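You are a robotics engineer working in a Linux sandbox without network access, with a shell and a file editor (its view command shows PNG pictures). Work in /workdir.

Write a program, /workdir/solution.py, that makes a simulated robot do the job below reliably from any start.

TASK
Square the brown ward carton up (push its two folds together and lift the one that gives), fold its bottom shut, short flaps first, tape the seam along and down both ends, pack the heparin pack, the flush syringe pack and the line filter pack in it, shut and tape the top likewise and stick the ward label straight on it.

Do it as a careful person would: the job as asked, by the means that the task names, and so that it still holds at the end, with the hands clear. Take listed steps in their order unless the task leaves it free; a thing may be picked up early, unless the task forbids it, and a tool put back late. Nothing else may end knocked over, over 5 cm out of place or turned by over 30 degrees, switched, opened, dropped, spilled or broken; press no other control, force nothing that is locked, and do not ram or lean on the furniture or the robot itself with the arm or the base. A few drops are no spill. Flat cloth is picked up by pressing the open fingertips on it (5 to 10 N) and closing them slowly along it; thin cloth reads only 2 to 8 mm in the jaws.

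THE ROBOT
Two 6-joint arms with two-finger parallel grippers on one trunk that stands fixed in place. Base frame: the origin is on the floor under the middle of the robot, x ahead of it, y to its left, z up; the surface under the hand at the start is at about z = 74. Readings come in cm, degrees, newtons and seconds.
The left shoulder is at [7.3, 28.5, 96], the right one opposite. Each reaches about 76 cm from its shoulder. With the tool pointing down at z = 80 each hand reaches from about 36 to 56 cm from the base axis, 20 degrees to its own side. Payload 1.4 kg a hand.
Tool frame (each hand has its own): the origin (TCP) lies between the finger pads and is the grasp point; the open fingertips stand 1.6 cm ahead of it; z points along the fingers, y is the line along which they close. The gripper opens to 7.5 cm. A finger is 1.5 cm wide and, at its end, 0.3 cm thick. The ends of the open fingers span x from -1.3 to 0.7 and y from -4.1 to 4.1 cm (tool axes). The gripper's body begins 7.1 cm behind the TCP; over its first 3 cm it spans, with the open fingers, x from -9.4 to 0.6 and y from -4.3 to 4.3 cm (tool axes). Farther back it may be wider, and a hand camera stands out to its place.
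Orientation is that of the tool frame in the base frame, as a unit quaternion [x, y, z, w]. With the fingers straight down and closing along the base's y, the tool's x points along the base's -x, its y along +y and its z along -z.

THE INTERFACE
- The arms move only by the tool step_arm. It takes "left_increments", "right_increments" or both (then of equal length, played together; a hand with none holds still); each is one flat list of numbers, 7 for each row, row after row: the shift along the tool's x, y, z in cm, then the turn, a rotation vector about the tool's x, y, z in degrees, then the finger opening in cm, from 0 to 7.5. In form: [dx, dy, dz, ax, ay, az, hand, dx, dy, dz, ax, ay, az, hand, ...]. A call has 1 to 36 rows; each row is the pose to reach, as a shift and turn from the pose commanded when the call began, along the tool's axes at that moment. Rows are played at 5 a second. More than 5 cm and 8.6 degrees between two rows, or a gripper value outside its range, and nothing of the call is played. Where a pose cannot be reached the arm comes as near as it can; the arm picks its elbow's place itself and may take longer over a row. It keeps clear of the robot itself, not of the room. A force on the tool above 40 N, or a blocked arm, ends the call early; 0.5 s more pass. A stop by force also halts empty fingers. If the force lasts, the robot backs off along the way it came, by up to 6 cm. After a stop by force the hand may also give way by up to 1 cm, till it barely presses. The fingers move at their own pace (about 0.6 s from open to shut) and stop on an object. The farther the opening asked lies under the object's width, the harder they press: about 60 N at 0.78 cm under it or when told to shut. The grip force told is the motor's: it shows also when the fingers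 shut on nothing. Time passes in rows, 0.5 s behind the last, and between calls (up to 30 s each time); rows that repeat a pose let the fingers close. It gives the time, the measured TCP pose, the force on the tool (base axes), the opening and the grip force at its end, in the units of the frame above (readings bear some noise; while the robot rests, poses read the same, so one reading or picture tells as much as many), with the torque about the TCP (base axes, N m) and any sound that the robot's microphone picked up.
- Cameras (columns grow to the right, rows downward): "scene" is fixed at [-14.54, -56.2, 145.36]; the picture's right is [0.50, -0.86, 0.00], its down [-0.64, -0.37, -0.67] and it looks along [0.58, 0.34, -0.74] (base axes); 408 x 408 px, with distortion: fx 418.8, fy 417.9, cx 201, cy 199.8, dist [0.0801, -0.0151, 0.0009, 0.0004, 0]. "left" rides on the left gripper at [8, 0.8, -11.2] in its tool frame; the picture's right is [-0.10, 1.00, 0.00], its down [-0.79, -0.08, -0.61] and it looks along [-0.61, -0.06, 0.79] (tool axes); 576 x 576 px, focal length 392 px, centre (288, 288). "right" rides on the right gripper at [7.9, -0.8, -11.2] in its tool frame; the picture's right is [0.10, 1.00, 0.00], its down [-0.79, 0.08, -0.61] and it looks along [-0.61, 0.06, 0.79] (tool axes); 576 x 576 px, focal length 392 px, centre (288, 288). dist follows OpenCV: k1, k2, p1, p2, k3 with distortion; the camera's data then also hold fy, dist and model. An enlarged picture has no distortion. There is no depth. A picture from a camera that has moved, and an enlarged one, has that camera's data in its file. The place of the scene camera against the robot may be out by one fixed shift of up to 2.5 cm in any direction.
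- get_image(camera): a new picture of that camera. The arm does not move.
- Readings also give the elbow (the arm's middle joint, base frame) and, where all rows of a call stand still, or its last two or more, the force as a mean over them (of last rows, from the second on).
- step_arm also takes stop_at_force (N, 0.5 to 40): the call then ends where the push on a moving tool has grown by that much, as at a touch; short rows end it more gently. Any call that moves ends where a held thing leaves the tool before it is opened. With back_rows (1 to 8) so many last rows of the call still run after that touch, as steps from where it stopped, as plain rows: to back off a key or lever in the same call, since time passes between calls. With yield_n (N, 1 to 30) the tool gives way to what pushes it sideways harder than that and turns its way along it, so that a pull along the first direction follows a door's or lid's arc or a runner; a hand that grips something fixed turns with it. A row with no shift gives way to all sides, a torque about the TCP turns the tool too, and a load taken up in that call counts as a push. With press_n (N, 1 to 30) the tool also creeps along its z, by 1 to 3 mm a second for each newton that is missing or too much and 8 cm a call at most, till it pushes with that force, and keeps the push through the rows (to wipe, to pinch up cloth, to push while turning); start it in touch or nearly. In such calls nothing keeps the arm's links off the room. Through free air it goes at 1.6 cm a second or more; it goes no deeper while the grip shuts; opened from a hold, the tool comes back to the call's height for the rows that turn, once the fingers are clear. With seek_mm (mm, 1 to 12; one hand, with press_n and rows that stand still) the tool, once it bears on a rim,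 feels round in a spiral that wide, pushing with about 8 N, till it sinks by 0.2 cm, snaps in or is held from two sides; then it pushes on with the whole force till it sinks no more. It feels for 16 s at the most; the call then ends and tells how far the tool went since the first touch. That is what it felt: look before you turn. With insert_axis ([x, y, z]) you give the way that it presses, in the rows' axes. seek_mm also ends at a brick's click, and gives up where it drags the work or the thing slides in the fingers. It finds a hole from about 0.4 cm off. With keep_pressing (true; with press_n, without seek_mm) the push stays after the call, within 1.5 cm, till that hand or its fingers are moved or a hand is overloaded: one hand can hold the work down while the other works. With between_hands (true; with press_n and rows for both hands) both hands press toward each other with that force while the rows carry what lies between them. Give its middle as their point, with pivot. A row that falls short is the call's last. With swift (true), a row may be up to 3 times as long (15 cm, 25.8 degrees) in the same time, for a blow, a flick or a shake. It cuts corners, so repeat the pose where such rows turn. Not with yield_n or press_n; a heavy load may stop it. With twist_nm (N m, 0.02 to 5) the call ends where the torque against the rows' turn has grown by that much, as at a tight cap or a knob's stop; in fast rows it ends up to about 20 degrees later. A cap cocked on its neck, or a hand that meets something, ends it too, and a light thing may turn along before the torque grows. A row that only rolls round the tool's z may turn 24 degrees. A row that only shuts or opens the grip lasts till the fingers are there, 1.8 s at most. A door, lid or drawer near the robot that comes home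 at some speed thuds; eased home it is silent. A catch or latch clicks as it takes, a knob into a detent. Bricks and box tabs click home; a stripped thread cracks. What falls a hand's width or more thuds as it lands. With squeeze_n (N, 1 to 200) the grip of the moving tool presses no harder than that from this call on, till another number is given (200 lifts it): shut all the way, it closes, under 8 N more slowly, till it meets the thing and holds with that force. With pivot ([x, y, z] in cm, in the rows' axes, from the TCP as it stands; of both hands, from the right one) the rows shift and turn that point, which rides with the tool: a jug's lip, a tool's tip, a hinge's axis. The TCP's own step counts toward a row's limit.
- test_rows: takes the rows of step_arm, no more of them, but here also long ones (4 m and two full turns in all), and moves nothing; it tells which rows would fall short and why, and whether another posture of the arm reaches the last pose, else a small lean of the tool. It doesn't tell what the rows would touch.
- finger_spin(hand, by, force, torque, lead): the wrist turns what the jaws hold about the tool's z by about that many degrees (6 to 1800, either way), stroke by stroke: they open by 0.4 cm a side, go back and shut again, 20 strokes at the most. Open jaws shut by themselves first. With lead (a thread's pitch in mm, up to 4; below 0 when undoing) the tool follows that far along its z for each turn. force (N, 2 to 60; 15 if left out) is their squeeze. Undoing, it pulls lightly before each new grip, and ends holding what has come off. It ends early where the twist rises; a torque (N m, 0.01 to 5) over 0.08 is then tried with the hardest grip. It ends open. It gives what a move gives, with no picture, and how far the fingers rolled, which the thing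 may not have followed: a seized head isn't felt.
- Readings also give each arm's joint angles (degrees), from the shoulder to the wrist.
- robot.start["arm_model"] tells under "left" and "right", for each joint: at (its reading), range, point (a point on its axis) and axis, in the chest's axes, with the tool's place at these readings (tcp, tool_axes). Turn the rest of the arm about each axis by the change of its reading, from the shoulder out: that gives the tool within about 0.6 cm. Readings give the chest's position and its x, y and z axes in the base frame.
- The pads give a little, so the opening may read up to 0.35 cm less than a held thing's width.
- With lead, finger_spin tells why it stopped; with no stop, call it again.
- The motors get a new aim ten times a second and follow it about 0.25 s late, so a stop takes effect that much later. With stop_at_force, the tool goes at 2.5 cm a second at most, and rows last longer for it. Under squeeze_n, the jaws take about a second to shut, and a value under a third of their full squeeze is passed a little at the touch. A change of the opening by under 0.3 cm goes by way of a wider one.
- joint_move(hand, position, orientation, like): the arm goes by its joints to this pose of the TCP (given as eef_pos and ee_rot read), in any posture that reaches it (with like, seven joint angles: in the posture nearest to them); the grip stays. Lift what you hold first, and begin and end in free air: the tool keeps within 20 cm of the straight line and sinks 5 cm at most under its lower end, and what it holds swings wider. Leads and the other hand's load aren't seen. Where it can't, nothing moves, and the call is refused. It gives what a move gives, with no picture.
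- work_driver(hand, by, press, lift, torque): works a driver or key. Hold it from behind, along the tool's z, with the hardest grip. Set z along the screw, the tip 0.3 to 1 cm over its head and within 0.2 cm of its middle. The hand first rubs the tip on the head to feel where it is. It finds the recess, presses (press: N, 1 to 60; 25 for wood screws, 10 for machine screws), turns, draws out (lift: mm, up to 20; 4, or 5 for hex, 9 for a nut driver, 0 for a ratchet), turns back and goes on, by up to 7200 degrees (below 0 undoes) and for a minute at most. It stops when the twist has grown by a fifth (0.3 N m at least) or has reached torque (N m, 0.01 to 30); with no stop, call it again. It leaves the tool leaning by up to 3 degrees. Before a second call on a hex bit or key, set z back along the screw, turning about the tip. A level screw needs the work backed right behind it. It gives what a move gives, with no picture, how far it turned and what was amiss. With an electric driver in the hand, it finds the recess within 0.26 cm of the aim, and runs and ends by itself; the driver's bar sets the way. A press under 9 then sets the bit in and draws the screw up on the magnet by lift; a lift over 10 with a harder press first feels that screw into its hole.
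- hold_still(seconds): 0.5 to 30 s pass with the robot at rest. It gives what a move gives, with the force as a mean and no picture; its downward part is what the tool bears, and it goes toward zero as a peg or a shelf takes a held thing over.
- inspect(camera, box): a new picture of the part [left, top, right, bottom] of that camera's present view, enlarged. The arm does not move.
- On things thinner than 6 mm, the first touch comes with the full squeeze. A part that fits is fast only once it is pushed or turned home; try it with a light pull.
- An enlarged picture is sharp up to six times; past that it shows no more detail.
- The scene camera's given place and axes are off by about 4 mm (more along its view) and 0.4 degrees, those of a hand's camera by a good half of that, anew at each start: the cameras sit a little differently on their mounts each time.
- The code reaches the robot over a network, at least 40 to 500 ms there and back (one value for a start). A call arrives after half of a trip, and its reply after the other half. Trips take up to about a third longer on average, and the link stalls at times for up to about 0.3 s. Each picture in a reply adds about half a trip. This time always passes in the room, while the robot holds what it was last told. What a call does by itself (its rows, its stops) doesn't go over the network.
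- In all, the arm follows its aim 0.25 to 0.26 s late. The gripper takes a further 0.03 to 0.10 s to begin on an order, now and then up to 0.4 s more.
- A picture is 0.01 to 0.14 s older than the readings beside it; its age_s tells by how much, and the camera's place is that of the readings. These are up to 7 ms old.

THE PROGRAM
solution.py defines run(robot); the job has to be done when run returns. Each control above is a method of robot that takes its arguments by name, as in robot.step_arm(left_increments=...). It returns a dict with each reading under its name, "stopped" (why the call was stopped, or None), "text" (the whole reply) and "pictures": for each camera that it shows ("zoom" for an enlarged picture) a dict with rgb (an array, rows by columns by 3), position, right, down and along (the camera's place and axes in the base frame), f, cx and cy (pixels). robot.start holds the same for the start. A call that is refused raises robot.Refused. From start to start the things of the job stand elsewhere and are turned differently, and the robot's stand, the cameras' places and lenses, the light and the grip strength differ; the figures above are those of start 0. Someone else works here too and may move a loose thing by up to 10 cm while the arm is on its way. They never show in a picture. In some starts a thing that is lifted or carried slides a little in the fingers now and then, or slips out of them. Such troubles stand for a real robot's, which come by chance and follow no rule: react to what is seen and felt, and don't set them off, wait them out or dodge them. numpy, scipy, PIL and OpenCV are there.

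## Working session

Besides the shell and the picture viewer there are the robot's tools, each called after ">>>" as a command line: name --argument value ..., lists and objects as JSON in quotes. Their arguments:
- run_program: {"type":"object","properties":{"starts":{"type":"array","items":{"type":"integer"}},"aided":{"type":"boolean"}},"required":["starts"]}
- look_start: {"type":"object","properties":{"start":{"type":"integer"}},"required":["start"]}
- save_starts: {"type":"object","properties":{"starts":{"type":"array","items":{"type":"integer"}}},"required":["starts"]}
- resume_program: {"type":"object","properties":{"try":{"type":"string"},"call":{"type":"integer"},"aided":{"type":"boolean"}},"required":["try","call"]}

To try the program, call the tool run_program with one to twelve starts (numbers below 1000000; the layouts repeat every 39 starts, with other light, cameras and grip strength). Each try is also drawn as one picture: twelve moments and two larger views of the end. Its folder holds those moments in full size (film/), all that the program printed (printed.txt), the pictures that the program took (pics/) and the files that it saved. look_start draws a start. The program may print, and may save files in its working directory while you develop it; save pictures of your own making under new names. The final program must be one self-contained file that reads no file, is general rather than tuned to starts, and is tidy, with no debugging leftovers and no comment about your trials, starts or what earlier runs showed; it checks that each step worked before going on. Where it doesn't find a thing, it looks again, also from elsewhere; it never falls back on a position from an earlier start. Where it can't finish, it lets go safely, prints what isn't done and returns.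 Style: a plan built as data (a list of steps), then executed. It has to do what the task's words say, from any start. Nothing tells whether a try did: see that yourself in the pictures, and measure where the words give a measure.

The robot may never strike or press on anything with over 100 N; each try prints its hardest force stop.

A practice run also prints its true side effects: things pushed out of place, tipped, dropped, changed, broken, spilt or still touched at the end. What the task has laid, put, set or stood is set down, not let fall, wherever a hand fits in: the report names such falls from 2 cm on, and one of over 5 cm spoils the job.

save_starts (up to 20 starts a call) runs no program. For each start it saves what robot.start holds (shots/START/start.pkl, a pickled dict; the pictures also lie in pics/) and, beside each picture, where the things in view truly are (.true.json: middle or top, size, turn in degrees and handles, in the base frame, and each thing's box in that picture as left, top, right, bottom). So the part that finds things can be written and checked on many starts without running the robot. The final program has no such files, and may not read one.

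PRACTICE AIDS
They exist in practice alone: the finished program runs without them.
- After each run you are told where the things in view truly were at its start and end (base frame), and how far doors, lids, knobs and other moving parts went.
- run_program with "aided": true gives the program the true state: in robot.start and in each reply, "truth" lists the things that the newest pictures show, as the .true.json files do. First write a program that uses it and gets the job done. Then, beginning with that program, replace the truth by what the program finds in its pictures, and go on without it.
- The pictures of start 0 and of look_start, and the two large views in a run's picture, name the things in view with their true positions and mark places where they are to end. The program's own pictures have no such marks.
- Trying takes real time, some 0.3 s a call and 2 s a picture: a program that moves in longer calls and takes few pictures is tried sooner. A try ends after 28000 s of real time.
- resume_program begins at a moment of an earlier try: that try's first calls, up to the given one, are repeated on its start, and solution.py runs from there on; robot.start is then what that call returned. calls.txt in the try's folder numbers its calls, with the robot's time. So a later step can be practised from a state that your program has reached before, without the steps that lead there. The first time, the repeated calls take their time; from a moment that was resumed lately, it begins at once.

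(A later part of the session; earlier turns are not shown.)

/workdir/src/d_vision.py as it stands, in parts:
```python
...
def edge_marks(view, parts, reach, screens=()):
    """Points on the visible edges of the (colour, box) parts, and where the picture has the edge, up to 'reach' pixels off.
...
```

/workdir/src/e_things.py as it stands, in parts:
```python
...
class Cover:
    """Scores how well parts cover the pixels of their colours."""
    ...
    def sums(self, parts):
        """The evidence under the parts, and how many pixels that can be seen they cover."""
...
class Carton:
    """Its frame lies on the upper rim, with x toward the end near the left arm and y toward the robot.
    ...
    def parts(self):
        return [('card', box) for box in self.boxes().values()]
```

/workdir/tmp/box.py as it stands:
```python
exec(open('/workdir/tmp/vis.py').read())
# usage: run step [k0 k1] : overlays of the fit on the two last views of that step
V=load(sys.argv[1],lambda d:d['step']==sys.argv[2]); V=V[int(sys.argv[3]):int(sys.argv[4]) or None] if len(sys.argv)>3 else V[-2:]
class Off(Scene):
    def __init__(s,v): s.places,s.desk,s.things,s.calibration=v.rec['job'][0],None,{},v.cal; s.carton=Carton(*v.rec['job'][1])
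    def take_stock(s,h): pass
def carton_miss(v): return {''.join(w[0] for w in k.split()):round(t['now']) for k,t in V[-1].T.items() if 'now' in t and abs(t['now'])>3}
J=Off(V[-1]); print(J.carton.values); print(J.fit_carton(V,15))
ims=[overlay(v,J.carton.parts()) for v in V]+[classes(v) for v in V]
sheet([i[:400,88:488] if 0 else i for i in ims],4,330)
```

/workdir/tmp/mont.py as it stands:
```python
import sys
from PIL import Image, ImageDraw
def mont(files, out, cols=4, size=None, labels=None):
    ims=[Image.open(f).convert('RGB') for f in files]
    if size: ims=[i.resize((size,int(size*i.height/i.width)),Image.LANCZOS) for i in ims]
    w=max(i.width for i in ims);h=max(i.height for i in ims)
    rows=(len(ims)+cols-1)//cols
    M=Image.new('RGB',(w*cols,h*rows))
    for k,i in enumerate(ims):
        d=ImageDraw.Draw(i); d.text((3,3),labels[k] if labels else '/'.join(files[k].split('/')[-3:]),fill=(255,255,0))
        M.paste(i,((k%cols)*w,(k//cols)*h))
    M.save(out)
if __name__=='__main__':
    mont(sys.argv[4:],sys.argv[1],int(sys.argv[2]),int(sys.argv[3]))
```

View /workdir/tmp/m.png

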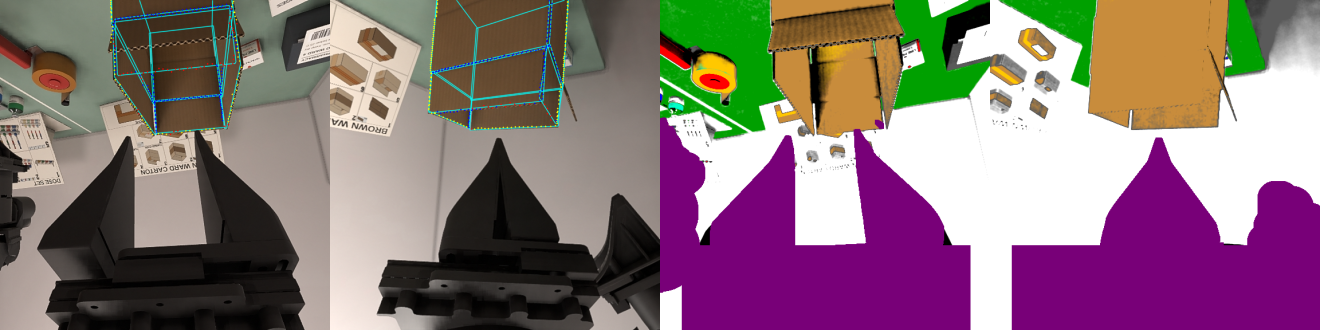

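```bash
cd /workdir && cat >> tmp/box.py <<'E'
if os.environ.get('SCAN'):
  k=int(os.environ['SCAN'])
  for a in range(-33,12,4):
    c=J.carton.values.copy(); c[k]=a; P=Carton(c,J.carton.height).parts(); out=[]
    for v in V:
        m=edge_marks(v,P,3); s=m[m[:,8]==0]; f=s[s[:,7]>0]; out+=[len(f),len(np.unique(f[:,5:7]//6,axis=0)),len(s)-len(f),round(Cover([v],['card'],1).sums(P)[0])]
    print(a,out)
E
SCAN=4 python3 tmp/box.py runs/056_start22 square; python3 tmp/mont.py tmp/m.png 4 300 $(ls runs/056_start22/pics/*scene*.png | tail -2) $(ls runs/056_start17/pics/*left*.png | tail -6)
```

```text
[ 44.  -25.5 124.    0.  -15.    0.    0.    0. ]
   carton [ 46.  -23.5 131.2  -6.4   4.7   0.8  -0.1   0.4] 222 0.94 {'bw': 96, 'lbf': -23, 'lw': 84, 'rw': 84}
True
-33 [70, 64, 23, 23551, 134, 96, 20, 45301]
-29 [73, 67, 18, 23776, 137, 98, 18, 45694]
-25 [83, 75, 9, 24025, 139, 100, 17, 46044]
-21 [80, 70, 12, 23928, 145, 103, 13, 46364]
-17 [77, 66, 17, 23811, 141, 100, 15, 46300]
-13 [77, 66, 18, 23807, 138, 96, 14, 46223]
-9 [81, 69, 19, 23899, 137, 95, 12, 46230]
-5 [83, 69, 15, 23928, 136, 93, 10, 46308]
-1 [76, 67, 14, 23928, 137, 94, 8, 46441]
3 [75, 67, 14, 23928, 144, 100, 1, 46595]
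7 [75, 67, 14, 23928, 147, 101, 1, 46659]
11 [75, 67, 14, 23928, 146, 101, 1, 46675]
```

View /workdir/tmp/m.png

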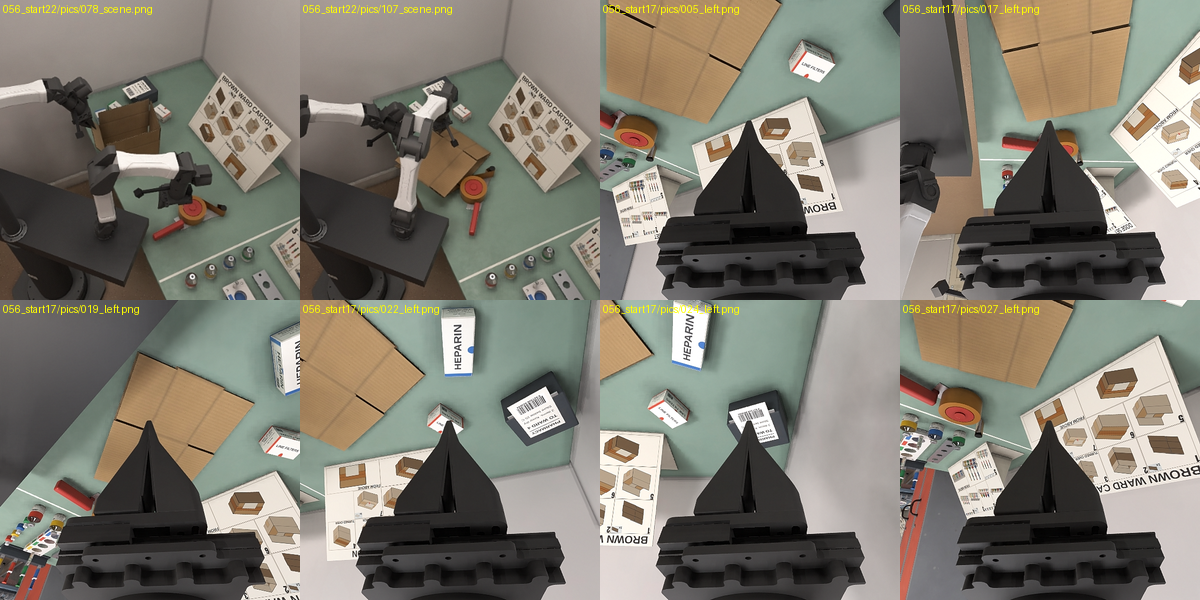

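```bash
cd /workdir && wc -l src/*.py dev/*.py && cat src/a_geometry.py src/b_driver.py
```

```text
   255 src/a_geometry.py
   159 src/b_driver.py
   134 src/c_room.py
   244 src/d_vision.py
   198 src/e_things.py
   163 src/f_scene.py
    95 src/g_slide.py
   210 src/h_square.py
   104 src/i_fold.py
   209 src/j_tape.py
    40 dev/dry.py
    58 dev/fake.py
    80 dev/harness.py
     3 dev/r1.py
     6 dev/v3.py
    20 dev/v4.py
  1978 total
from copy import copy
from functools import lru_cache
from itertools import product

import cv2
import numpy as np
from scipy.linalg import block_diag
from scipy.spatial.distance import cdist

# ---------------------------------------------------------------- geometry (cm, degrees, newtons)

X, Y, Z = np.eye(3)
ZERO = np.zeros(3)
TABLE = 74.0


def unit(v):
    v = np.asarray(v, float)
    return v / np.linalg.norm(v)


def cross(a, b):
    return np.array([a[1] * b[2] - a[2] * b[1], a[2] * b[0] - a[0] * b[2], a[0] * b[1] - a[1] * b[0]])


def sin(deg):
    return np.sin(np.radians(deg))


def cos(deg):
    return np.cos(np.radians(deg))


def wrap(deg, period=360):
    return (deg + period / 2) % period - period / 2


def bearing(v):
    return np.degrees(np.arctan2(v[1], v[0]))


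def heading(azimuth, elevation=0):
    return np.array([cos(azimuth) * cos(elevation), sin(azimuth) * cos(elevation), sin(elevation)])


def turn(vector):
    """Rotation matrix of a rotation vector."""
    return cv2.Rodrigues(np.radians(np.asarray(vector, float)))[0]


def turn_vector(R):
    return np.degrees(cv2.Rodrigues(np.ascontiguousarray(R))[0].ravel())


def axes(z, x=None, y=None):
    """A frame with this z axis, and its x or y axis as near as can be to the given one."""
    z = unit(z)
    if x is None:
        x = cross(y, z)
    x = unit(x - z * np.dot(x, z))
    return np.column_stack([x, cross(z, x), z])


class Pose:
    def __init__(self, p=ZERO, R=np.eye(3)):
        self.p, self.R = np.array(p, float), np.array(R, float)

    def __matmul__(self, other):
        return Pose(self.at(other.p), self.R @ other.R)

    def __add__(self, shift):
        return Pose(self.p + shift, self.R)

    def __sub__(self, shift):
        return Pose(self.p - shift, self.R)

    def at(self, *points):
        """Local points in the outer frame."""
        return np.asarray(points[0] if len(points) == 1 else points, float) @ self.R.T + self.p

    def local(self, points):
        return (np.asarray(points, float) - self.p) @ self.R

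    def inverse(self):
        return Pose(-self.p @ self.R, self.R.T)

    def turned(self, vector, about):
        R = turn(vector)
        return Pose(about + R @ (self.p - about), R @ self.R)

    def toward(self, other, share):
        return Pose(self.p + (other.p - self.p) * share, self.R @ turn(turn_vector(self.R.T @ other.R) * share))

    def gap(self, other):
        return np.linalg.norm(other.p - self.p), np.linalg.norm(turn_vector(self.R.T @ other.R))

    @property
    def yaw(self):
        return bearing(self.R[:, 0])


def level(x, y, z, yaw):
    return Pose([x, y, z], turn(Z * yaw))


def placing(point, R, at):
    """The pose with axes R whose local point 'at' lies on the given point."""
    return Pose(point - R @ at, R)


# ---------------------------------------------------------------- the arms

SIDE = {'left': 1, 'right': -1}
OTHER = {'left': 'right', 'right': 'left'}
LIMITS = np.array([[-148, 173], [-88, 118], [2, 175], [-88, 88], [2, 178], [-118, 118]], float)
STIFFNESS = np.array([400, 400, 300, 14, 14, 10.0])
FLANGE = np.array([[0, 0, 1], [0, 1, 0], [-1, 0, 0]], float)
OPEN = 7.5
TIP = np.array([-0.3, 0, 1.6])


def shoulder(hand):
    return np.array([6, 30 * SIDE[hand], 96.0])


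def forward(hand, q):
    """The tool's pose, and the places of shoulder, elbow and both wrist joints."""
    s = SIDE[hand]
    R = turn(Z * -s * q[0])
    joints = [shoulder(hand) + R @ [2, 0, 0]]
    for angle, link in ((q[1], [0, 0, 26.4]), (q[2] - 90, [24.5, 0, 6]), (q[3], [7.4, 0, 0])):
        R = R @ turn(Y * angle)
        joints.append(joints[-1] + R @ link)
    R = R @ turn(Z * s * (q[4] - 90)) @ turn(X * -s * q[5])
    return Pose(joints[-1] + R @ [16.63, 0, -4.4], R @ FLANGE), joints


def inverse(hand, pose):
    """Joint angles for a pose, and how many degrees they keep from their ends (below 0: out of reach)."""
    s, upper, fore = SIDE[hand], 26.4, 25.22
    w = pose.at(-4.4, 0, -16.63) - shoulder(hand)
    azimuth = bearing(w)
    R = turn(Z * -azimuth) @ pose.R @ FLANGE.T
    yaw = np.degrees(np.arcsin(np.clip(R[1, 0], -1, 1)))
    pitch = (bearing([R[0, 0], -R[2, 0]]) + 90) % 360 - 90
    R = turn(Z * -yaw) @ turn(Y * -pitch) @ R
    out, up = np.hypot(w[0], w[1]) - 2 - 7.4 * cos(pitch), w[2] + 7.4 * sin(pitch)
    span = np.hypot(out, up)
    bend = np.degrees(np.arccos(np.clip((span ** 2 - upper ** 2 - fore ** 2) / (2 * upper * fore), -1, 1)))
    lean = bearing([up, out]) - bearing([upper + fore * cos(bend), fore * sin(bend)])
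    q = np.array([-s * azimuth, lean, bend + 13.76, pitch - lean - bend + 76.24, 90 + s * yaw, -s * bearing(R[1:, 1])])
    return q, min((q - LIMITS[:, 0]).min(), (LIMITS[:, 1] - q).min(), 8 * (upper + fore - span))


def jacobian(hand, q):
    """Shift and turn of the tool for one degree of each joint."""
    here = forward(hand, q)[0]
    moved = [forward(hand, q + step)[0] for step in np.eye(6) * 0.05]
    return np.array([np.r_[m.p - here.p, turn_vector(m.R @ here.R.T)] for m in moved]).T / 0.05


def pushing(hand, pose, force, at=TIP, twist=ZERO):
    """The pose to command so that the soft arm, standing at 'pose', pushes with this force at a point of the tool."""
    q = inverse(hand, pose)[0]
    torque = jacobian(hand, q).T @ np.r_[np.asarray(force) * 0.573, cross(pose.R @ at, force) * 0.01 + twist]
    return forward(hand, q + np.degrees(torque / STIFFNESS))[0]


@lru_cache(64)
def hand_balls(opening):
    """Balls (x, y, z, radius) in the tool frame that fill fingers, gripper and camera."""
    finger = [(-0.3, 0.15, 1.4, 0.2), (0.2, 0.3, 0, 0.4), (-1.2, 0.3, 0, 0.4), (0.1, 0.5, -2.7, 0.5), (-3, 0.6, -1.8, 0.6),
              (-5.2, 0.5, -3.2, 0.5), (-3, 1, -4, 1), (0, 0.6, -5.6, 0.6), (-8.8, 0.6, -6, 0.6), (-4.4, 1.1, -5.6, 1.2)]
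    balls = [(x, s * (opening / 2 + y), z, r) for x, y, z, r in finger for s in (1, -1)]
    balls += [(x, y, -8.6, 1.6) for x in (-7.9, -4.4, -0.9) for y in (-2.8, 0, 2.8)]
    return np.array(balls + [(-4.4, 0, -12.5, 3.3), (2, 0, -11.8, 1.2), (5, 0, -11.8, 1.2), (8.6, 0, -12, 2.3)])


def carried(pose, balls):
    return np.column_stack([pose.at(balls[:, :3]), balls[:, 3]])


def arm_balls(hand, pose, opening, q=None):
    """Balls in the base frame that fill the hand and the arm from its elbow on."""
    _, elbow, pitch, yaw = forward(hand, inverse(hand, pose)[0] if q is None else q)[1]
    links = [(*yaw, 3.9), (*pitch, 4)] + [(*(pitch + (elbow - pitch) * share), 3.5) for share in (0.25, 0.5, 0.75, 1)]
    return np.vstack([carried(pose, hand_balls(opening)), links])


def between(one, other):
    return (cdist(one[:, :3], other[:, :3]) - one[:, None, 3] - other[None, :, 3]).min()


CUBE = np.array([[x, y, z] for x in (-0.5, 0.5) for y in (-0.5, 0.5) for z in (-0.5, 0.5)])


class Box:
    def __init__(self, pose, size):
        self.pose, self.size = pose, np.array(size, float)

    def corners(self):
        return self.pose.at(CUBE * self.size)

    def hides(self, eye, points):
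        """Which of the points lie behind the box as seen from the eye."""
        start = self.pose.local(eye)
        ray = self.pose.local(points) - start + 1e-9
        one, two = (-self.size / 2 - start) / ray, (self.size / 2 - start) / ray
        enters, leaves = np.minimum(one, two).max(axis=1), np.maximum(one, two).min(axis=1)
        return (enters < leaves) & (leaves > 0) & (enters < 1 - 0.6 / np.linalg.norm(ray, axis=1))

    def balls(self, step=3):
        """Balls that roughly fill the box."""
        radius = min(self.size.min(), step) / 2
        ticks = [np.linspace(radius - side / 2, side / 2 - radius, 1 + int(np.ceil((side - 2 * radius) / step))) for side in self.size]
        return carried(self.pose, np.array([(*point, radius) for point in product(*ticks)]))


class Drum(Box):
    """A cylinder about the z axis."""
    RING = np.array([[cos(a) / 2, sin(a) / 2, z] for a in range(0, 360, 15) for z in (-0.5, 0.5)])

    def corners(self):
        return self.pose.at(self.RING * self.size)

    def balls(self, step=3):
        radius = min(self.size.min(), step) / 2
        return carried(self.pose, np.insert(self.RING[::3] * (self.size - 2 * radius), 3, radius, axis=1))


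class Obstacles:
    """Named boxes, to measure the distance to."""

    def __init__(self, boxes, skip=()):
        self.names = [name for name in boxes if not any(word in name for word in skip)]
        self.R = np.array([boxes[name].pose.R for name in self.names])
        self.p = np.array([boxes[name].pose.p for name in self.names])[:, None]
        self.half = np.array([boxes[name].size / 2 for name in self.names])[:, None]
        self.round = np.array([type(boxes[name]) is Drum for name in self.names])

    def gaps(self, balls):
        """The distance from each box to each ball."""
        local = np.abs((balls[:, :3] - self.p) @ self.R)
        local[self.round, :, :2] = np.linalg.norm(local[self.round, :, :2], axis=2, keepdims=True) * [1, 0]
        beyond = local - self.half
        return np.linalg.norm(np.maximum(beyond, 0), axis=2) + np.minimum(beyond.max(axis=2), 0) - balls[:, 3]

    def nearest(self, balls):
        return min(zip(self.gaps(balls).min(axis=1), self.names))


TRUNK = {'crossbar': Box(Pose([4.25, 0, 81.7]), (26.5, 88, 8.5)),
         'mast': Box(Pose([-3, 0, 120]), (10, 10, 80)),
         'left base': Box(Pose([6, 30, 91]), (12, 12, 16)),
         'right base': Box(Pose([6, -30, 91]), (12, 12, 16))}


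# ---------------------------------------------------------------- moving the arms

class Trouble(Exception):
    """A step did not go as planned."""


class Calibration:
    """How far each arm truly stands from its readings: six joints, the camera's mount (turn, shift) and the arm's foot."""
    PART = {'left': slice(0, 15), 'right': slice(15, 30)}
    AT_FIRST = np.tile([1.5, 1, 1, 2.5, 2.5, 2.5] + [0.3] * 3 + [0.25] * 3 + [0.3] * 3, 2)
    DRIFT = np.tile([0.06] * 3 + [0.15] * 3 + [0] * 6 + [0.04] * 3, 2)
    EACH_VIEW = np.array([0.35] * 3 + [0.15] * 3)

    def __init__(self):
        self.offset, self.doubt = np.zeros(30), np.diag(self.AT_FIRST ** 2)

    def true(self, hand, pose, sign=1):
        """The true pose for one that is read; with sign -1, the other way round."""
        offset, q = sign * self.offset[self.PART[hand]], inverse(hand, pose)[0]
        read, true = forward(hand, q)[0], forward(hand, q + offset[:6])[0]
        return Pose(pose.p + true.p - read.p + offset[12:], true.R @ read.R.T @ pose.R)

    def mount(self, hand, given):
        offset = self.offset[self.PART[hand]]
        return Pose(given.p + offset[9:12], turn(offset[6:9]) @ given.R)

    def slopes(self, hand, tool, camera):
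        """How each offset turns a camera about the tool's point, and shifts it."""
        lever = np.radians([cross(axis, tool.p - camera.p) for axis in tool.R.T]).T
        none, slopes = np.zeros((3, 3)), np.zeros((6, 30))
        slopes[:, self.PART[hand]] = np.hstack([np.roll(jacobian(hand, inverse(hand, tool)[0]), 3, axis=0),
                                                np.block([[tool.R, none, none], [lever, tool.R, np.eye(3)]])])
        return slopes


class Arms:
    """Plays paths of (pose, opening) on the robot and keeps track of what was commanded. All poses are true ones."""

    def __init__(self, robot):
        self.robot, self.reading, self.calibration = robot, robot.start, Calibration()
        self.sent = {hand: self.read(hand) for hand in SIDE}
        self.command, self.lag = dict(self.sent), {hand: Pose() for hand in SIDE}
        self.opening = {hand: min(OPEN, self.width(hand) + 0.1) for hand in SIDE}

    def read(self, hand):
        return Pose(self.reading[hand + '_eef_pos'], forward(hand, np.delete(self.reading[hand + '_joint angles'], 2))[0].R)

    def pose(self, hand):
        return self.calibration.true(hand, self.read(hand))

    def width(self, hand):
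        return self.reading[hand + '_gripper_width']

    def call(self, name, **arguments):
        reply = getattr(self.robot, name)(**arguments)
        if 'left_eef_pos' in reply:
            self.reading = reply
        return reply

    def for_motors(self, hand, pose):
        lag = self.lag[hand]
        return self.calibration.true(hand, Pose(pose.p + lag.p, lag.R @ pose.R), -1)

    def take_stock(self, hand):
        """Works out anew which true pose the motors have been sent to."""
        pose, lag = self.calibration.true(hand, self.sent[hand]), self.lag[hand]
        self.command[hand] = Pose(pose.p - lag.p, lag.R.T @ pose.R)

    def rows(self, paths):
        """The paths for the motors, at equal length and in steps that one row can take; short ones where the arms are close."""
        rows, last = {hand: [] for hand in paths}, dict(self.sent)
        for k in range(max(map(len, paths.values()))):
            step = {hand: path[min(k, len(path) - 1)] for hand, path in paths.items()}
            ahead = {**last, **{hand: self.for_motors(hand, pose) for hand, (pose, _) in step.items()}}
            close = between(*(arm_balls(hand, ahead[hand], OPEN) for hand in SIDE)) < 8
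            count = 1 + int(max((np.array(last[hand].gap(ahead[hand])) / ((1.6, 5.2) if close else (4.7, 8.2))).max() for hand in step))
            for hand, (_, opening) in step.items():
                rows[hand] += [(last[hand].toward(ahead[hand], (n + 1) / count), opening) for n in range(count)]
            last = ahead
        return rows

    def play(self, paths, **options):
        """Plays one path for each named hand, together. Returns what was said of it."""
        rows, text = self.rows(paths), ''
        for first in range(0, max(map(len, rows.values())), 36):
            parts = {hand: path[first:first + 36] for hand, path in rows.items()}
            reply = self.call('step_arm', **options, **{
                hand + '_increments': [round(float(number), 4) for pose, opening in part for number in
                                       (*self.sent[hand].local(pose.p), *turn_vector(self.sent[hand].R.T @ pose.R), opening)]
                for hand, part in parts.items()})
            text += reply['text']
            short = [line for line in reply['text'].splitlines() if 'out of reach' in line]
            for hand, part in parts.items():
                self.sent[hand], self.opening[hand] = part[-1]
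                if reply['stopped'] or any(line.startswith(hand) for line in short):
                    self.sent[hand], self.lag[hand] = self.read(hand), Pose()
                self.take_stock(hand)
            if reply['stopped'] or short:
                raise Trouble(reply['stopped'] or short[0])
        self.command.update({hand: path[-1][0] for hand, path in paths.items()})
        return text

    def line(self, hand, *goals, opening=None, speed=3.0, spin=7.0, rows=1):
        """A path of straight pieces from the commanded pose through the goals."""
        path, start = [], self.command[hand]
        opening = self.opening[hand] if opening is None else opening
        for goal in goals:
            length, angle = start.gap(goal)
            count = int(np.ceil(max(rows, length / speed, angle / spin)))
            path += [(start.toward(goal, (k + 1) / count), opening) for k in range(count)]
            start = goal
        return path

    def swing(self, hand, *goals, opening=None):
        """A path through the goals along which the joints turn evenly."""
        path, start = [], self.command[hand]
        opening = self.opening[hand] if opening is None else opening
        for goal in goals:
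            q0, q1 = inverse(hand, start)[0], inverse(hand, goal)[0]
            count = 1
            while True:
                poses = [start] + [forward(hand, q0 + (q1 - q0) * k / count)[0] for k in range(1, count)] + [goal]
                worst = max(max(a.gap(b)[0] / 4.2, a.gap(b)[1] / 7.8) for a, b in zip(poses, poses[1:]))
                if worst <= 1:
                    break
                if count > 150:
                    raise Trouble('no smooth way for the %s hand' % hand)
                count = int(np.ceil(count * worst))
            path += [(pose, opening) for pose in poses[1:]]
            start = goal
        return path

    def move(self, hand, *goals, opening=None, speed=3.0, spin=7.0, rows=1, **options):
        return self.play({hand: self.line(hand, *goals, opening=opening, speed=speed, spin=spin, rows=rows)}, **options)

    def grip(self, hand, opening, squeeze=200):
        self.play({hand: [(self.command[hand], opening)] * 4}, squeeze_n=squeeze)
        return self.width(hand)

    def settle(self, *hands, within=0.15, tries=2):
        """Takes out what the soft joints lag behind the command."""
        for _ in range(tries):
            if all(max(np.array(self.pose(hand).gap(self.command[hand])) / (1, 10)) < within for hand in hands):
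                break
            for hand in hands:
                now, goal, lag = self.pose(hand), self.command[hand], self.lag[hand]
                self.lag[hand] = Pose(lag.p + goal.p - now.p, goal.R @ now.R.T @ lag.R)
            self.play({hand: self.line(hand, self.command[hand]) for hand in hands})

    def touch(self, hand, pose, way, at=TIP):
        """Feels along the way for a surface that is expected at this pose. Returns how much farther on it lies."""
        for depth in np.arange(0.2, 2.3, 0.4):
            self.move(hand, pose + way * depth, speed=0.5)
            reached = (self.pose(hand).at(at) - pose.at(at)) @ way
            if reached < depth - 0.45:
                return reached
        raise Trouble('the %s hand felt nothing where it should have touched' % hand)
```

```bash
cd /workdir && cat src/c_room.py src/d_vision.py
```

```text
# ---------------------------------------------------------------- keeping clear of things

def pointing(azimuth, pitch, roll=0):
    """Tool axes for fingers that point this far below the horizon; without roll the camera hangs under them."""
    return axes(heading(azimuth, -pitch), x=heading(azimuth, -pitch - 90)) @ turn(Z * roll)


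def radial(hand, point):
    return bearing(point - shoulder(hand))


def post(hand, azimuth, reach, height, pitch, roll=0):
    return Pose(shoulder(hand) * [1, 1, 0] + heading(azimuth) * reach + Z * height, pointing(azimuth, pitch, roll))


def postures(hand, point, swings, pitches, rolls=(0,), pitch=None):
    """Tool axes for work at a point, each with a cost for how far it is from the plainest."""
    pitch = np.mean(pitches) if pitch is None else pitch
    return [(abs(a) * 0.008 + abs(p - pitch) * 0.015 + abs(r) * 0.004, pointing(radial(hand, point) + a, p, r))
            for a, p, r in product(swings, pitches, rolls)]


REST = {'left': post('left', -45, 27, 101, 85), 'right': post('right', -60, 20, 98, 96)}
EMPTY = np.zeros((0, 4))


class Mover(Arms):
    """Chooses postures and ways that keep clear of the boxes in self.things."""

    def __init__(self, robot):
        super().__init__(robot)
        self.things, self.load = {}, {hand: EMPTY for hand in SIDE}

    def balls(self, hand, pose=None, opening=None, q=None):
        pose, opening = pose or self.command[hand], self.opening[hand] if opening is None else opening
        return np.vstack([arm_balls(hand, pose, opening, q), carried(pose, self.load[hand])])

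    def gauge(self, hand, opening=None, skip=(), other=None, extra=()):
        """A function that gives the least clearance (cm) of the arm at some poses, and what limits it.

        Five degrees to a joint's end count as 1 cm, and so do 2.5 cm to the other arm."""
        obstacles = Obstacles({**TRUNK, **self.things, **dict(extra), 'table': Box(Pose(Z * (TABLE - 10)), (400, 400, 20))}, skip)
        other = self.balls(OTHER[hand]) if other is None else other

        def room(poses, floor=-99):
            angles, least = [], (99, '')
            for pose in poses:
                q, margin = inverse(hand, pose)
                angles.append(q)
                least = min(least, (margin / 5, 'reach'))
                if least[0] <= floor:
                    return least
            for pose, q in zip(poses, angles):
                balls = self.balls(hand, pose, opening, q)
                least = min(least, obstacles.nearest(balls), (99 if 'arm' in skip else (between(balls, other) - 1) / 2.5, 'arm'))
                if least[0] <= floor:
                    break
            return least
        return room

    def best(self, hand, choices, poses, enough=2.5, **options):
        """Of (cost, choice) pairs the one whose poses have the most room for their cost: (score, choice, room, limit)."""
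        best, gauge = (-99, None, -99, 'reach'), self.gauge(hand, **options)
        for cost, choice in sorted(choices, key=lambda pair: pair[0]):
            if enough - cost <= best[0]:
                break
            room, limit = gauge(poses(choice), best[0] + cost)
            score = min(room, enough, 4 * room - 1.5) - cost
            if score > best[0]:
                best = score, choice, room, limit
        return best

    def choose(self, hand, choices, poses, **options):
        _, choice, room, limit = self.best(hand, choices, poses, **options)
        if room < 0.1:
            raise Trouble('no room for the %s hand (%s)' % (hand, limit))
        return choice

    def route(self, hand, goal, opening=None, skip=()):
        """A path to the goal that keeps clear of everything."""
        start = self.command[hand]
        gauge = self.gauge(hand, max(self.opening[hand], opening or 0), skip)
        want = min(2.5, gauge([start, goal])[0] - 0.3)

        def raised(pose, up, back):
            return pose + (Z * up - pose.R[:, 2] * back)

        lifts = [(0, 0), (5, 0), (0, 6), (6, 6), (12, 0), (12, 8), (20, 6)]
        ways = [(sum(a) + sum(b), [raised(p, *lift) for p, lift in ((start, a), (goal, b)) if any(lift)]) for a in lifts for b in lifts]
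        ways = [way for _, way in sorted(ways, key=lambda pair: pair[0])]
        middle = (inverse(hand, start)[0] + inverse(hand, goal)[0]) / 2
        spread = np.random.default_rng(0).normal(size=(150, 6)) * [20, 25, 25, 25, 20, 30]
        for k, q in enumerate(np.clip(middle + spread, LIMITS[:, 0] + 15, LIMITS[:, 1] - 15)):
            way = ways[k % 25]
            ways.append(way[:1] + [forward(hand, q)[0]] + way[1:])
        best, score = None, -np.inf
        for way in ways:
            if way and gauge(way, max(score, 0))[0] <= max(score, 0):
                continue
            try:
                path = self.swing(hand, *way, goal, opening=opening)
            except Trouble:
                continue
            room = gauge([pose for pose, _ in path], score)[0]
            if room > score:
                best, score = path, room
            if room >= want:
                break
        if score < min(want, 0.5):
            raise Trouble('no free way for the %s hand (%s)' % (hand, gauge([start, goal])[1]))
        return best

    def travel(self, hand, goal, opening=None, skip=()):
        self.lag[hand] = Pose()
        self.take_stock(hand)
        if max(self.command[hand].gap(goal)) < 0.5 and opening in (None, self.opening[hand]):
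            return
        try:
            self.play({hand: self.route(hand, goal, opening, skip)})
        except Trouble as trouble:
            if 'other arm' not in str(trouble):
                raise
            self.move(hand, self.command[hand] + unit(self.command[hand].p - self.command[OTHER[hand]].p) * 3, speed=1)
            self.play({hand: self.route(hand, goal, opening, skip)})

    def arrive(self, hand, goal, opening=None, skip=()):
        self.travel(hand, goal, opening, skip)
        self.settle(hand)

    def rest(self, *hands):
        for hand in hands:
            self.travel(hand, REST[hand])


# ---------------------------------------------------------------- pictures

def ramp(value, low, high):
    return np.clip((value - low) / (high - low), 0, 1)


def sample(image, pixels, outside=0.0):
    pixels = np.asarray(pixels, np.float32)
    return cv2.remap(image, pixels[..., 0], pixels[..., 1], cv2.INTER_LINEAR, borderValue=outside)


class View:
    """A hand camera's picture, split by colour. The hand truly stands a little off its reading: self.error tells how."""

    def __init__(self, picture, hand, read, width, other_balls, calibration, tables):
        self.hand, self.tool, self.rgb = hand, calibration.true(hand, read), picture['rgb']
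        given = Pose(picture['position'], np.column_stack([picture[k] for k in ('right', 'down', 'along')]))
        self.camera = self.tool @ calibration.mount(hand, read.inverse() @ given)
        self.focal, self.centre = picture['f'], np.array([picture['cx'], picture['cy']])
        self.eye, self.error, self.offset = self.camera, np.zeros(6), calibration.offset.copy()
        self.slopes = calibration.slopes(hand, self.tool, self.camera)
        red, green, blue = cv2.split(np.log(cv2.GaussianBlur(self.rgb.astype(np.float32), (0, 0), 0.8) + 1))
        warm, cool, light = red - green, blue - green, (red + green + blue) / 3
        greenish = (warm + cool < -0.12) & (warm < 0) & (cool > -0.3) & (light > 3.8)
        if greenish.sum() > 4000 or hand not in tables:
            tables.setdefault(hand, []).append([np.median(part[greenish]) if greenish.any() else usual
                                                for part, usual in ((warm, -0.12), (cool, -0.09), (light, 4.7))])
        table = np.median(tables[hand], axis=0).astype(np.float32)
        warm, cool, self.light = warm - table[0], cool - table[1], light - table[2]
        lit = ramp(self.light, -1.25, -0.95)
        self.colour = {
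            'table': ramp(np.hypot(warm, cool), 0.13, 0.07) * lit,
            'card': ramp(warm, 0.17, 0.27) * ramp(cool + 0.1 * warm, -0.11, -0.19) * ramp(warm + cool, 0.45, 0.33) * lit,
            'tape': ramp(warm - cool, 0.8, 0.95) * ramp(cool, -0.25, -0.35) * lit,
            'red': ramp(warm + cool, 0.42, 0.6) * lit,
            'green': ramp(warm + cool, -0.2, -0.4) * ramp(cool, 0, -0.1) * lit,
            'blue': ramp(cool - warm, 0.25, 0.45) * ramp(cool, 0.15, 0.25) * lit,
            'white': ramp(np.hypot(warm - 0.17, cool - 0.05), 0.17, 0.11) * ramp(self.light, -0.3, -0.1),
            'dark': 1 - ramp(self.light, -0.85, -0.6)}
        self.colour['pack'] = (1 - self.colour['table']) * (1 - self.colour['card']) * ramp(self.light, -0.85, -0.6)
        plain = self.colour['table'] + self.colour['card'] + self.colour['tape'] + self.colour['red'] < 0.5
        robot = (self.paint([box.corners() for box in TRUNK.values()]) | self.blot(other_balls, 1.5)) & plain
        fingers = self.blot(arm_balls(hand, self.tool, width)[:20], 1.3) & (self.light < -0.7)
        fingers[430:, 40:540] = 1
        robot = cv2.morphologyEx(robot | fingers, cv2.MORPH_OPEN, np.ones((3, 3)))
        self.open = 1 - cv2.dilate(robot, np.ones((5, 5))).astype(np.float32)

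    def blot(self, balls, margin):
        canvas = np.zeros(self.light.shape, np.uint8)
        for ball, place in zip(balls, self.camera.local(balls[:, :3])):
            if place[2] > ball[3] + 1:
                middle = np.clip(self.centre + self.focal * place[:2] / place[2], -5000, 5000)
                radius = self.focal * (ball[3] + margin) * np.linalg.norm(place) / place[2] ** 2 + 8
                cv2.circle(canvas, tuple(int(k) for k in middle), int(min(radius, 3000)), 1, -1)
        return canvas

    def true(self, pose, error=None):
        """Where something that rides on the hand truly is."""
        error = self.error if error is None else error
        return pose.turned(error[:3], self.tool.p) + error[3:]

    def adjust(self, error):
        self.error = np.array(error)
        self.eye = self.true(self.camera)

    def project(self, points, error=None):
        local = (self.eye if error is None else self.true(self.camera, error)).local(points)
        return self.centre + self.focal * local[..., :2] / np.maximum(local[..., 2:], 1)

    def ground(self, pixels, height):
        """Where the rays through these pixels meet a level plane."""
        rays = np.insert((np.asarray(pixels, float) - self.centre) / self.focal, 2, 1, axis=-1) @ self.eye.R.T
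        return self.eye.p + rays * ((height - self.eye.p[2]) / np.minimum(rays[..., 2:], -0.05))

    def outline(self, corners):
        """The outline of a convex body in the picture, cut off in front of the lens."""
        local = self.eye.local(corners)
        front, behind = local[local[:, 2] > 2], local[local[:, 2] <= 2]
        if len(behind) and len(front):
            share = (front[:, None, 2:] - 2) / (front[:, None, 2:] - behind[None, :, 2:])
            front = np.vstack([front, (front[:, None] + (behind[None] - front[:, None]) * share).reshape(-1, 3)])
        return cv2.convexHull(np.float32(self.centre + self.focal * front[:, :2] / front[:, 2:]))[:, 0] if len(front) else None

    def paint(self, bodies, scale=1, inks=None):
        canvas = np.zeros((self.rgb.shape[0] // scale, self.rgb.shape[1] // scale), np.uint8)
        for k, outline in enumerate(map(self.outline, bodies)):
            if outline is not None:
                cv2.fillConvexPoly(canvas, np.int32((outline + 0.5) * 16 / scale - 8), inks[k] if inks else 1, shift=4)
        return canvas

    def evidence(self, colour, scale, screens=()):
        """For each pixel of a smaller picture, how much it speaks for (+1) or against (-1) this colour."""
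        size = self.rgb.shape[1] // scale, self.rgb.shape[0] // scale
        evidence = cv2.resize((2 * self.colour[colour] - 1) * self.open, size, interpolation=cv2.INTER_AREA)
        return np.where(self.paint([box.corners() for box in screens], scale), np.maximum(evidence, 0), evidence)

    def without(self, boxes):
        """The same view with the pale pixels of these boxes taken out."""
        view, pale = copy(self), cv2.dilate(np.uint8(self.colour['pack'] > 0.5), np.ones((3, 3)))
        view.open = self.open * (1 - self.paint([box.corners() for box in boxes]) * pale)
        return view


def agreement(views, parts, screens=()):
    """How many points of the parts' outline the pictures bear out, and their share of those in view."""
    marks = np.vstack([edge_marks(view, parts, 3, screens) for view in views])
    found = marks[marks[:, 8] == 0, 7] > 0
    return found.sum(), found.sum() / max(1, len(found))


def edge_marks(view, parts, reach, screens=()):
    """Points on the visible edges of the (colour, box) parts, and where the picture has the edge, up to 'reach' pixels off.

    Gives rows of: two corner numbers, the share between them, the edge's normal, the place found and a weight."""
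    eye, corners = view.eye, [box.corners() for _, box in parts]
    covered = {colour: view.paint([c for c, part in zip(corners, parts) if part[0] == colour]).astype(np.float32) for colour, _ in parts}
    steps, marks, first = np.arange(-reach - 3, reach + 4), [], 0
    for (colour, box), points in zip(parts, corners):
        first += len(points)
        depth, pixels = eye.local(points)[:, 2], view.project(points)
        if depth.min() < 1.5:
            continue
        hull = cv2.convexHull(np.float32(pixels), returnPoints=False)[:, 0]
        rows = [(i, j, (k + 0.5) / count) for i, j in zip(hull, np.roll(hull, -1))
                for count in [min(60, int(np.linalg.norm(pixels[i] - pixels[j]) / 7 + 0.4))] for k in range(count)]
        if not rows:
            continue
        rows = np.array(rows)
        i, j, share = rows[:, 0].astype(int), rows[:, 1].astype(int), rows[:, 2:]
        spots = points[i] + (points[j] - points[i]) * share
        place, along = view.project(spots), pixels[j] - pixels[i]
        normal = along[:, ::-1] * [1, -1] / np.linalg.norm(along, axis=1)[:, None]
        normal *= np.sign(((place - pixels.mean(axis=0)) * normal).sum(axis=1))[:, None]
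        line = place[:, None] + normal[:, None] * steps[None, :, None]
        clear = sample(view.open, line) > 0.9
        seen = clear[:, reach:reach + 7].all(axis=1)
        for other in [part[1] for part in parts if part[1] is not box and type(part[1]) is Box] + list(screens):
            seen &= ~other.hides(eye.p, spots)
        inner = sample(covered[colour], line[:, reach + 6:reach + 7])[:, 0] > 0.5
        profile = np.where(inner[:, None], sample(view.light, line) * 5, sample(view.colour[colour], line))
        fall = sum(profile[:, 3 - k:len(steps) - 3 - k] - profile[:, 3 + k:len(steps) - 3 + k] for k in (1, 2, 3)) / 3
        fall = np.where(inner[:, None], np.minimum(np.abs(fall), 0.5) + 0.05 * np.abs(fall), fall)
        fall *= clear[:, :-6] & clear[:, 6:]
        best = np.argmax(fall * (1 - 0.3 * (steps[3:-3] / reach) ** 2), axis=1)
        weight = (fall.max(axis=1) > 0.3) * np.where(inner, 0.4 * (reach < 9), 1)
        found = place + normal * (best - reach)[:, None]
        marks.append(np.column_stack([i + first - len(points), j + first - len(points), share, normal, found, weight, inner])[seen])
    return np.vstack(marks) if marks else np.zeros((0, 9))


class Fit:
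    """Fits the numbers of a model so that its edges lie on those of the pictures; with a calibration, also the views' errors."""

    def __init__(self, views, model, guess, spread, calibration=None, reaches=(14, 9, 6, 4, 3), screens=(), start=None):
        self.views, self.model, count = views, model, len(guess)
        state = np.concatenate([guess if start is None else start] + [view.error for view in views]).astype(float)
        prior, firmness = np.array(guess, float), np.diag(np.array(spread, float) ** -2)
        if calibration:
            links = np.vstack([view.slopes for view in views])
            doubt = calibration.doubt + np.diag(calibration.DRIFT ** 2)
            expected = np.concatenate([view.slopes @ (calibration.offset - view.offset) for view in views])
            scatter = links @ doubt @ links.T + np.diag(np.tile(calibration.EACH_VIEW, len(views)) ** 2)
            prior, firmness = np.r_[prior, expected], block_diag(firmness, np.linalg.inv(scatter))
        free = len(prior)
        for reach in reaches:
            parts = model(state[:count])
            marks = [edge_marks(view, parts, reach, screens) for view in views]
            weight = np.vstack(marks)[:, 7]
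            miss = self.misses(state, marks)
            slopes = np.column_stack([(self.misses(state + step, marks) - miss) / 0.01 for step in np.eye(len(state))[:free] * 0.01])
            for _ in range(4):
                trust = weight / (1 + (miss / (0.4 * reach)) ** 2) ** 1.5 / 16
                curvature = slopes.T * trust @ slopes + firmness
                state[:free] -= np.linalg.solve(curvature, slopes.T * trust @ miss + firmness @ (state[:free] - prior))
                miss = self.misses(state, marks)
            for view, error in zip(views, state[count:].reshape(-1, 6)):
                view.adjust(error)
        left = np.linalg.inv(curvature)
        self.values, self.doubt = state[:count], np.sqrt(np.diag(left))[:count]
        self.count, self.match = agreement(views, model(self.values), screens)
        if calibration:
            gain = doubt @ links.T @ np.linalg.inv(scatter)
            self.learned = calibration.offset + gain @ (state[count:] - expected), doubt - gain @ (scatter - left[count:, count:]) @ gain.T

    def misses(self, state, marks):
        count = len(state) - 6 * len(self.views)
        corners, misses = np.vstack([box.corners() for _, box in self.model(state[:count])]), []
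        for view, error, rows in zip(self.views, state[count:].reshape(-1, 6), marks):
            one, two = corners[rows[:, 0].astype(int)], corners[rows[:, 1].astype(int)]
            misses.append(((view.project(one + (two - one) * rows[:, 2:3], error) - rows[:, 5:7]) * rows[:, 3:5]).sum(axis=1))
        return np.concatenate(misses)


def climb(score, start, steps, rounds=5):
    """A pattern search for the highest score."""
    here, steps = np.array(start, float), np.array(steps, float)
    best = score(here)
    for _ in range(rounds):
        for _ in range(12):
            before = here
            for step in np.diag(steps)[steps > 0]:
                for trial in (here + step, here - step):
                    value = score(trial)
                    if value > best:
                        here, best = trial, value
                        break
            if here is before:
                break
            value = score(2 * here - before)
            if value > best:
                here, best = 2 * here - before, value
        steps = steps / 2
    return best, here


LENS, SIGHT = np.array([8, 0, -11.2]), unit([-0.25, 0, 1])


class Eyes(Mover):
    def __init__(self, robot):
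        super().__init__(robot)
        self.tables = {}

    def look(self, *hands):
        return [View(self.call('get_image', camera=hand)['pictures'][hand], hand, self.read(hand), self.width(hand),
                     arm_balls(OTHER[hand], self.pose(OTHER[hand]), self.width(OTHER[hand])), self.calibration, self.tables)
                for hand in hands]

    def learn(self, fit):
        self.calibration.offset, self.calibration.doubt = fit.learned
        for hand in SIDE:
            self.take_stock(hand)

    def watch(self, hand, target, distance=32, pitch=70, opening=None):
        """Takes a picture with the target well in view."""
        def poses(choice):
            return [placing(target, choice[0], LENS + SIGHT * choice[1])]

        choices = [(cost + abs(more) * 0.06, (R, distance + more)) for more in (-10, -5, 0, 5, 10, 18)
                   for cost, R in postures(hand, target, range(-30, 31, 15), range(30, 91, 10), range(-60, 61, 30), pitch)]
        self.travel(hand, *poses(self.choose(hand, choices, poses, enough=3, opening=opening)), opening)
        return self.look(hand)
```

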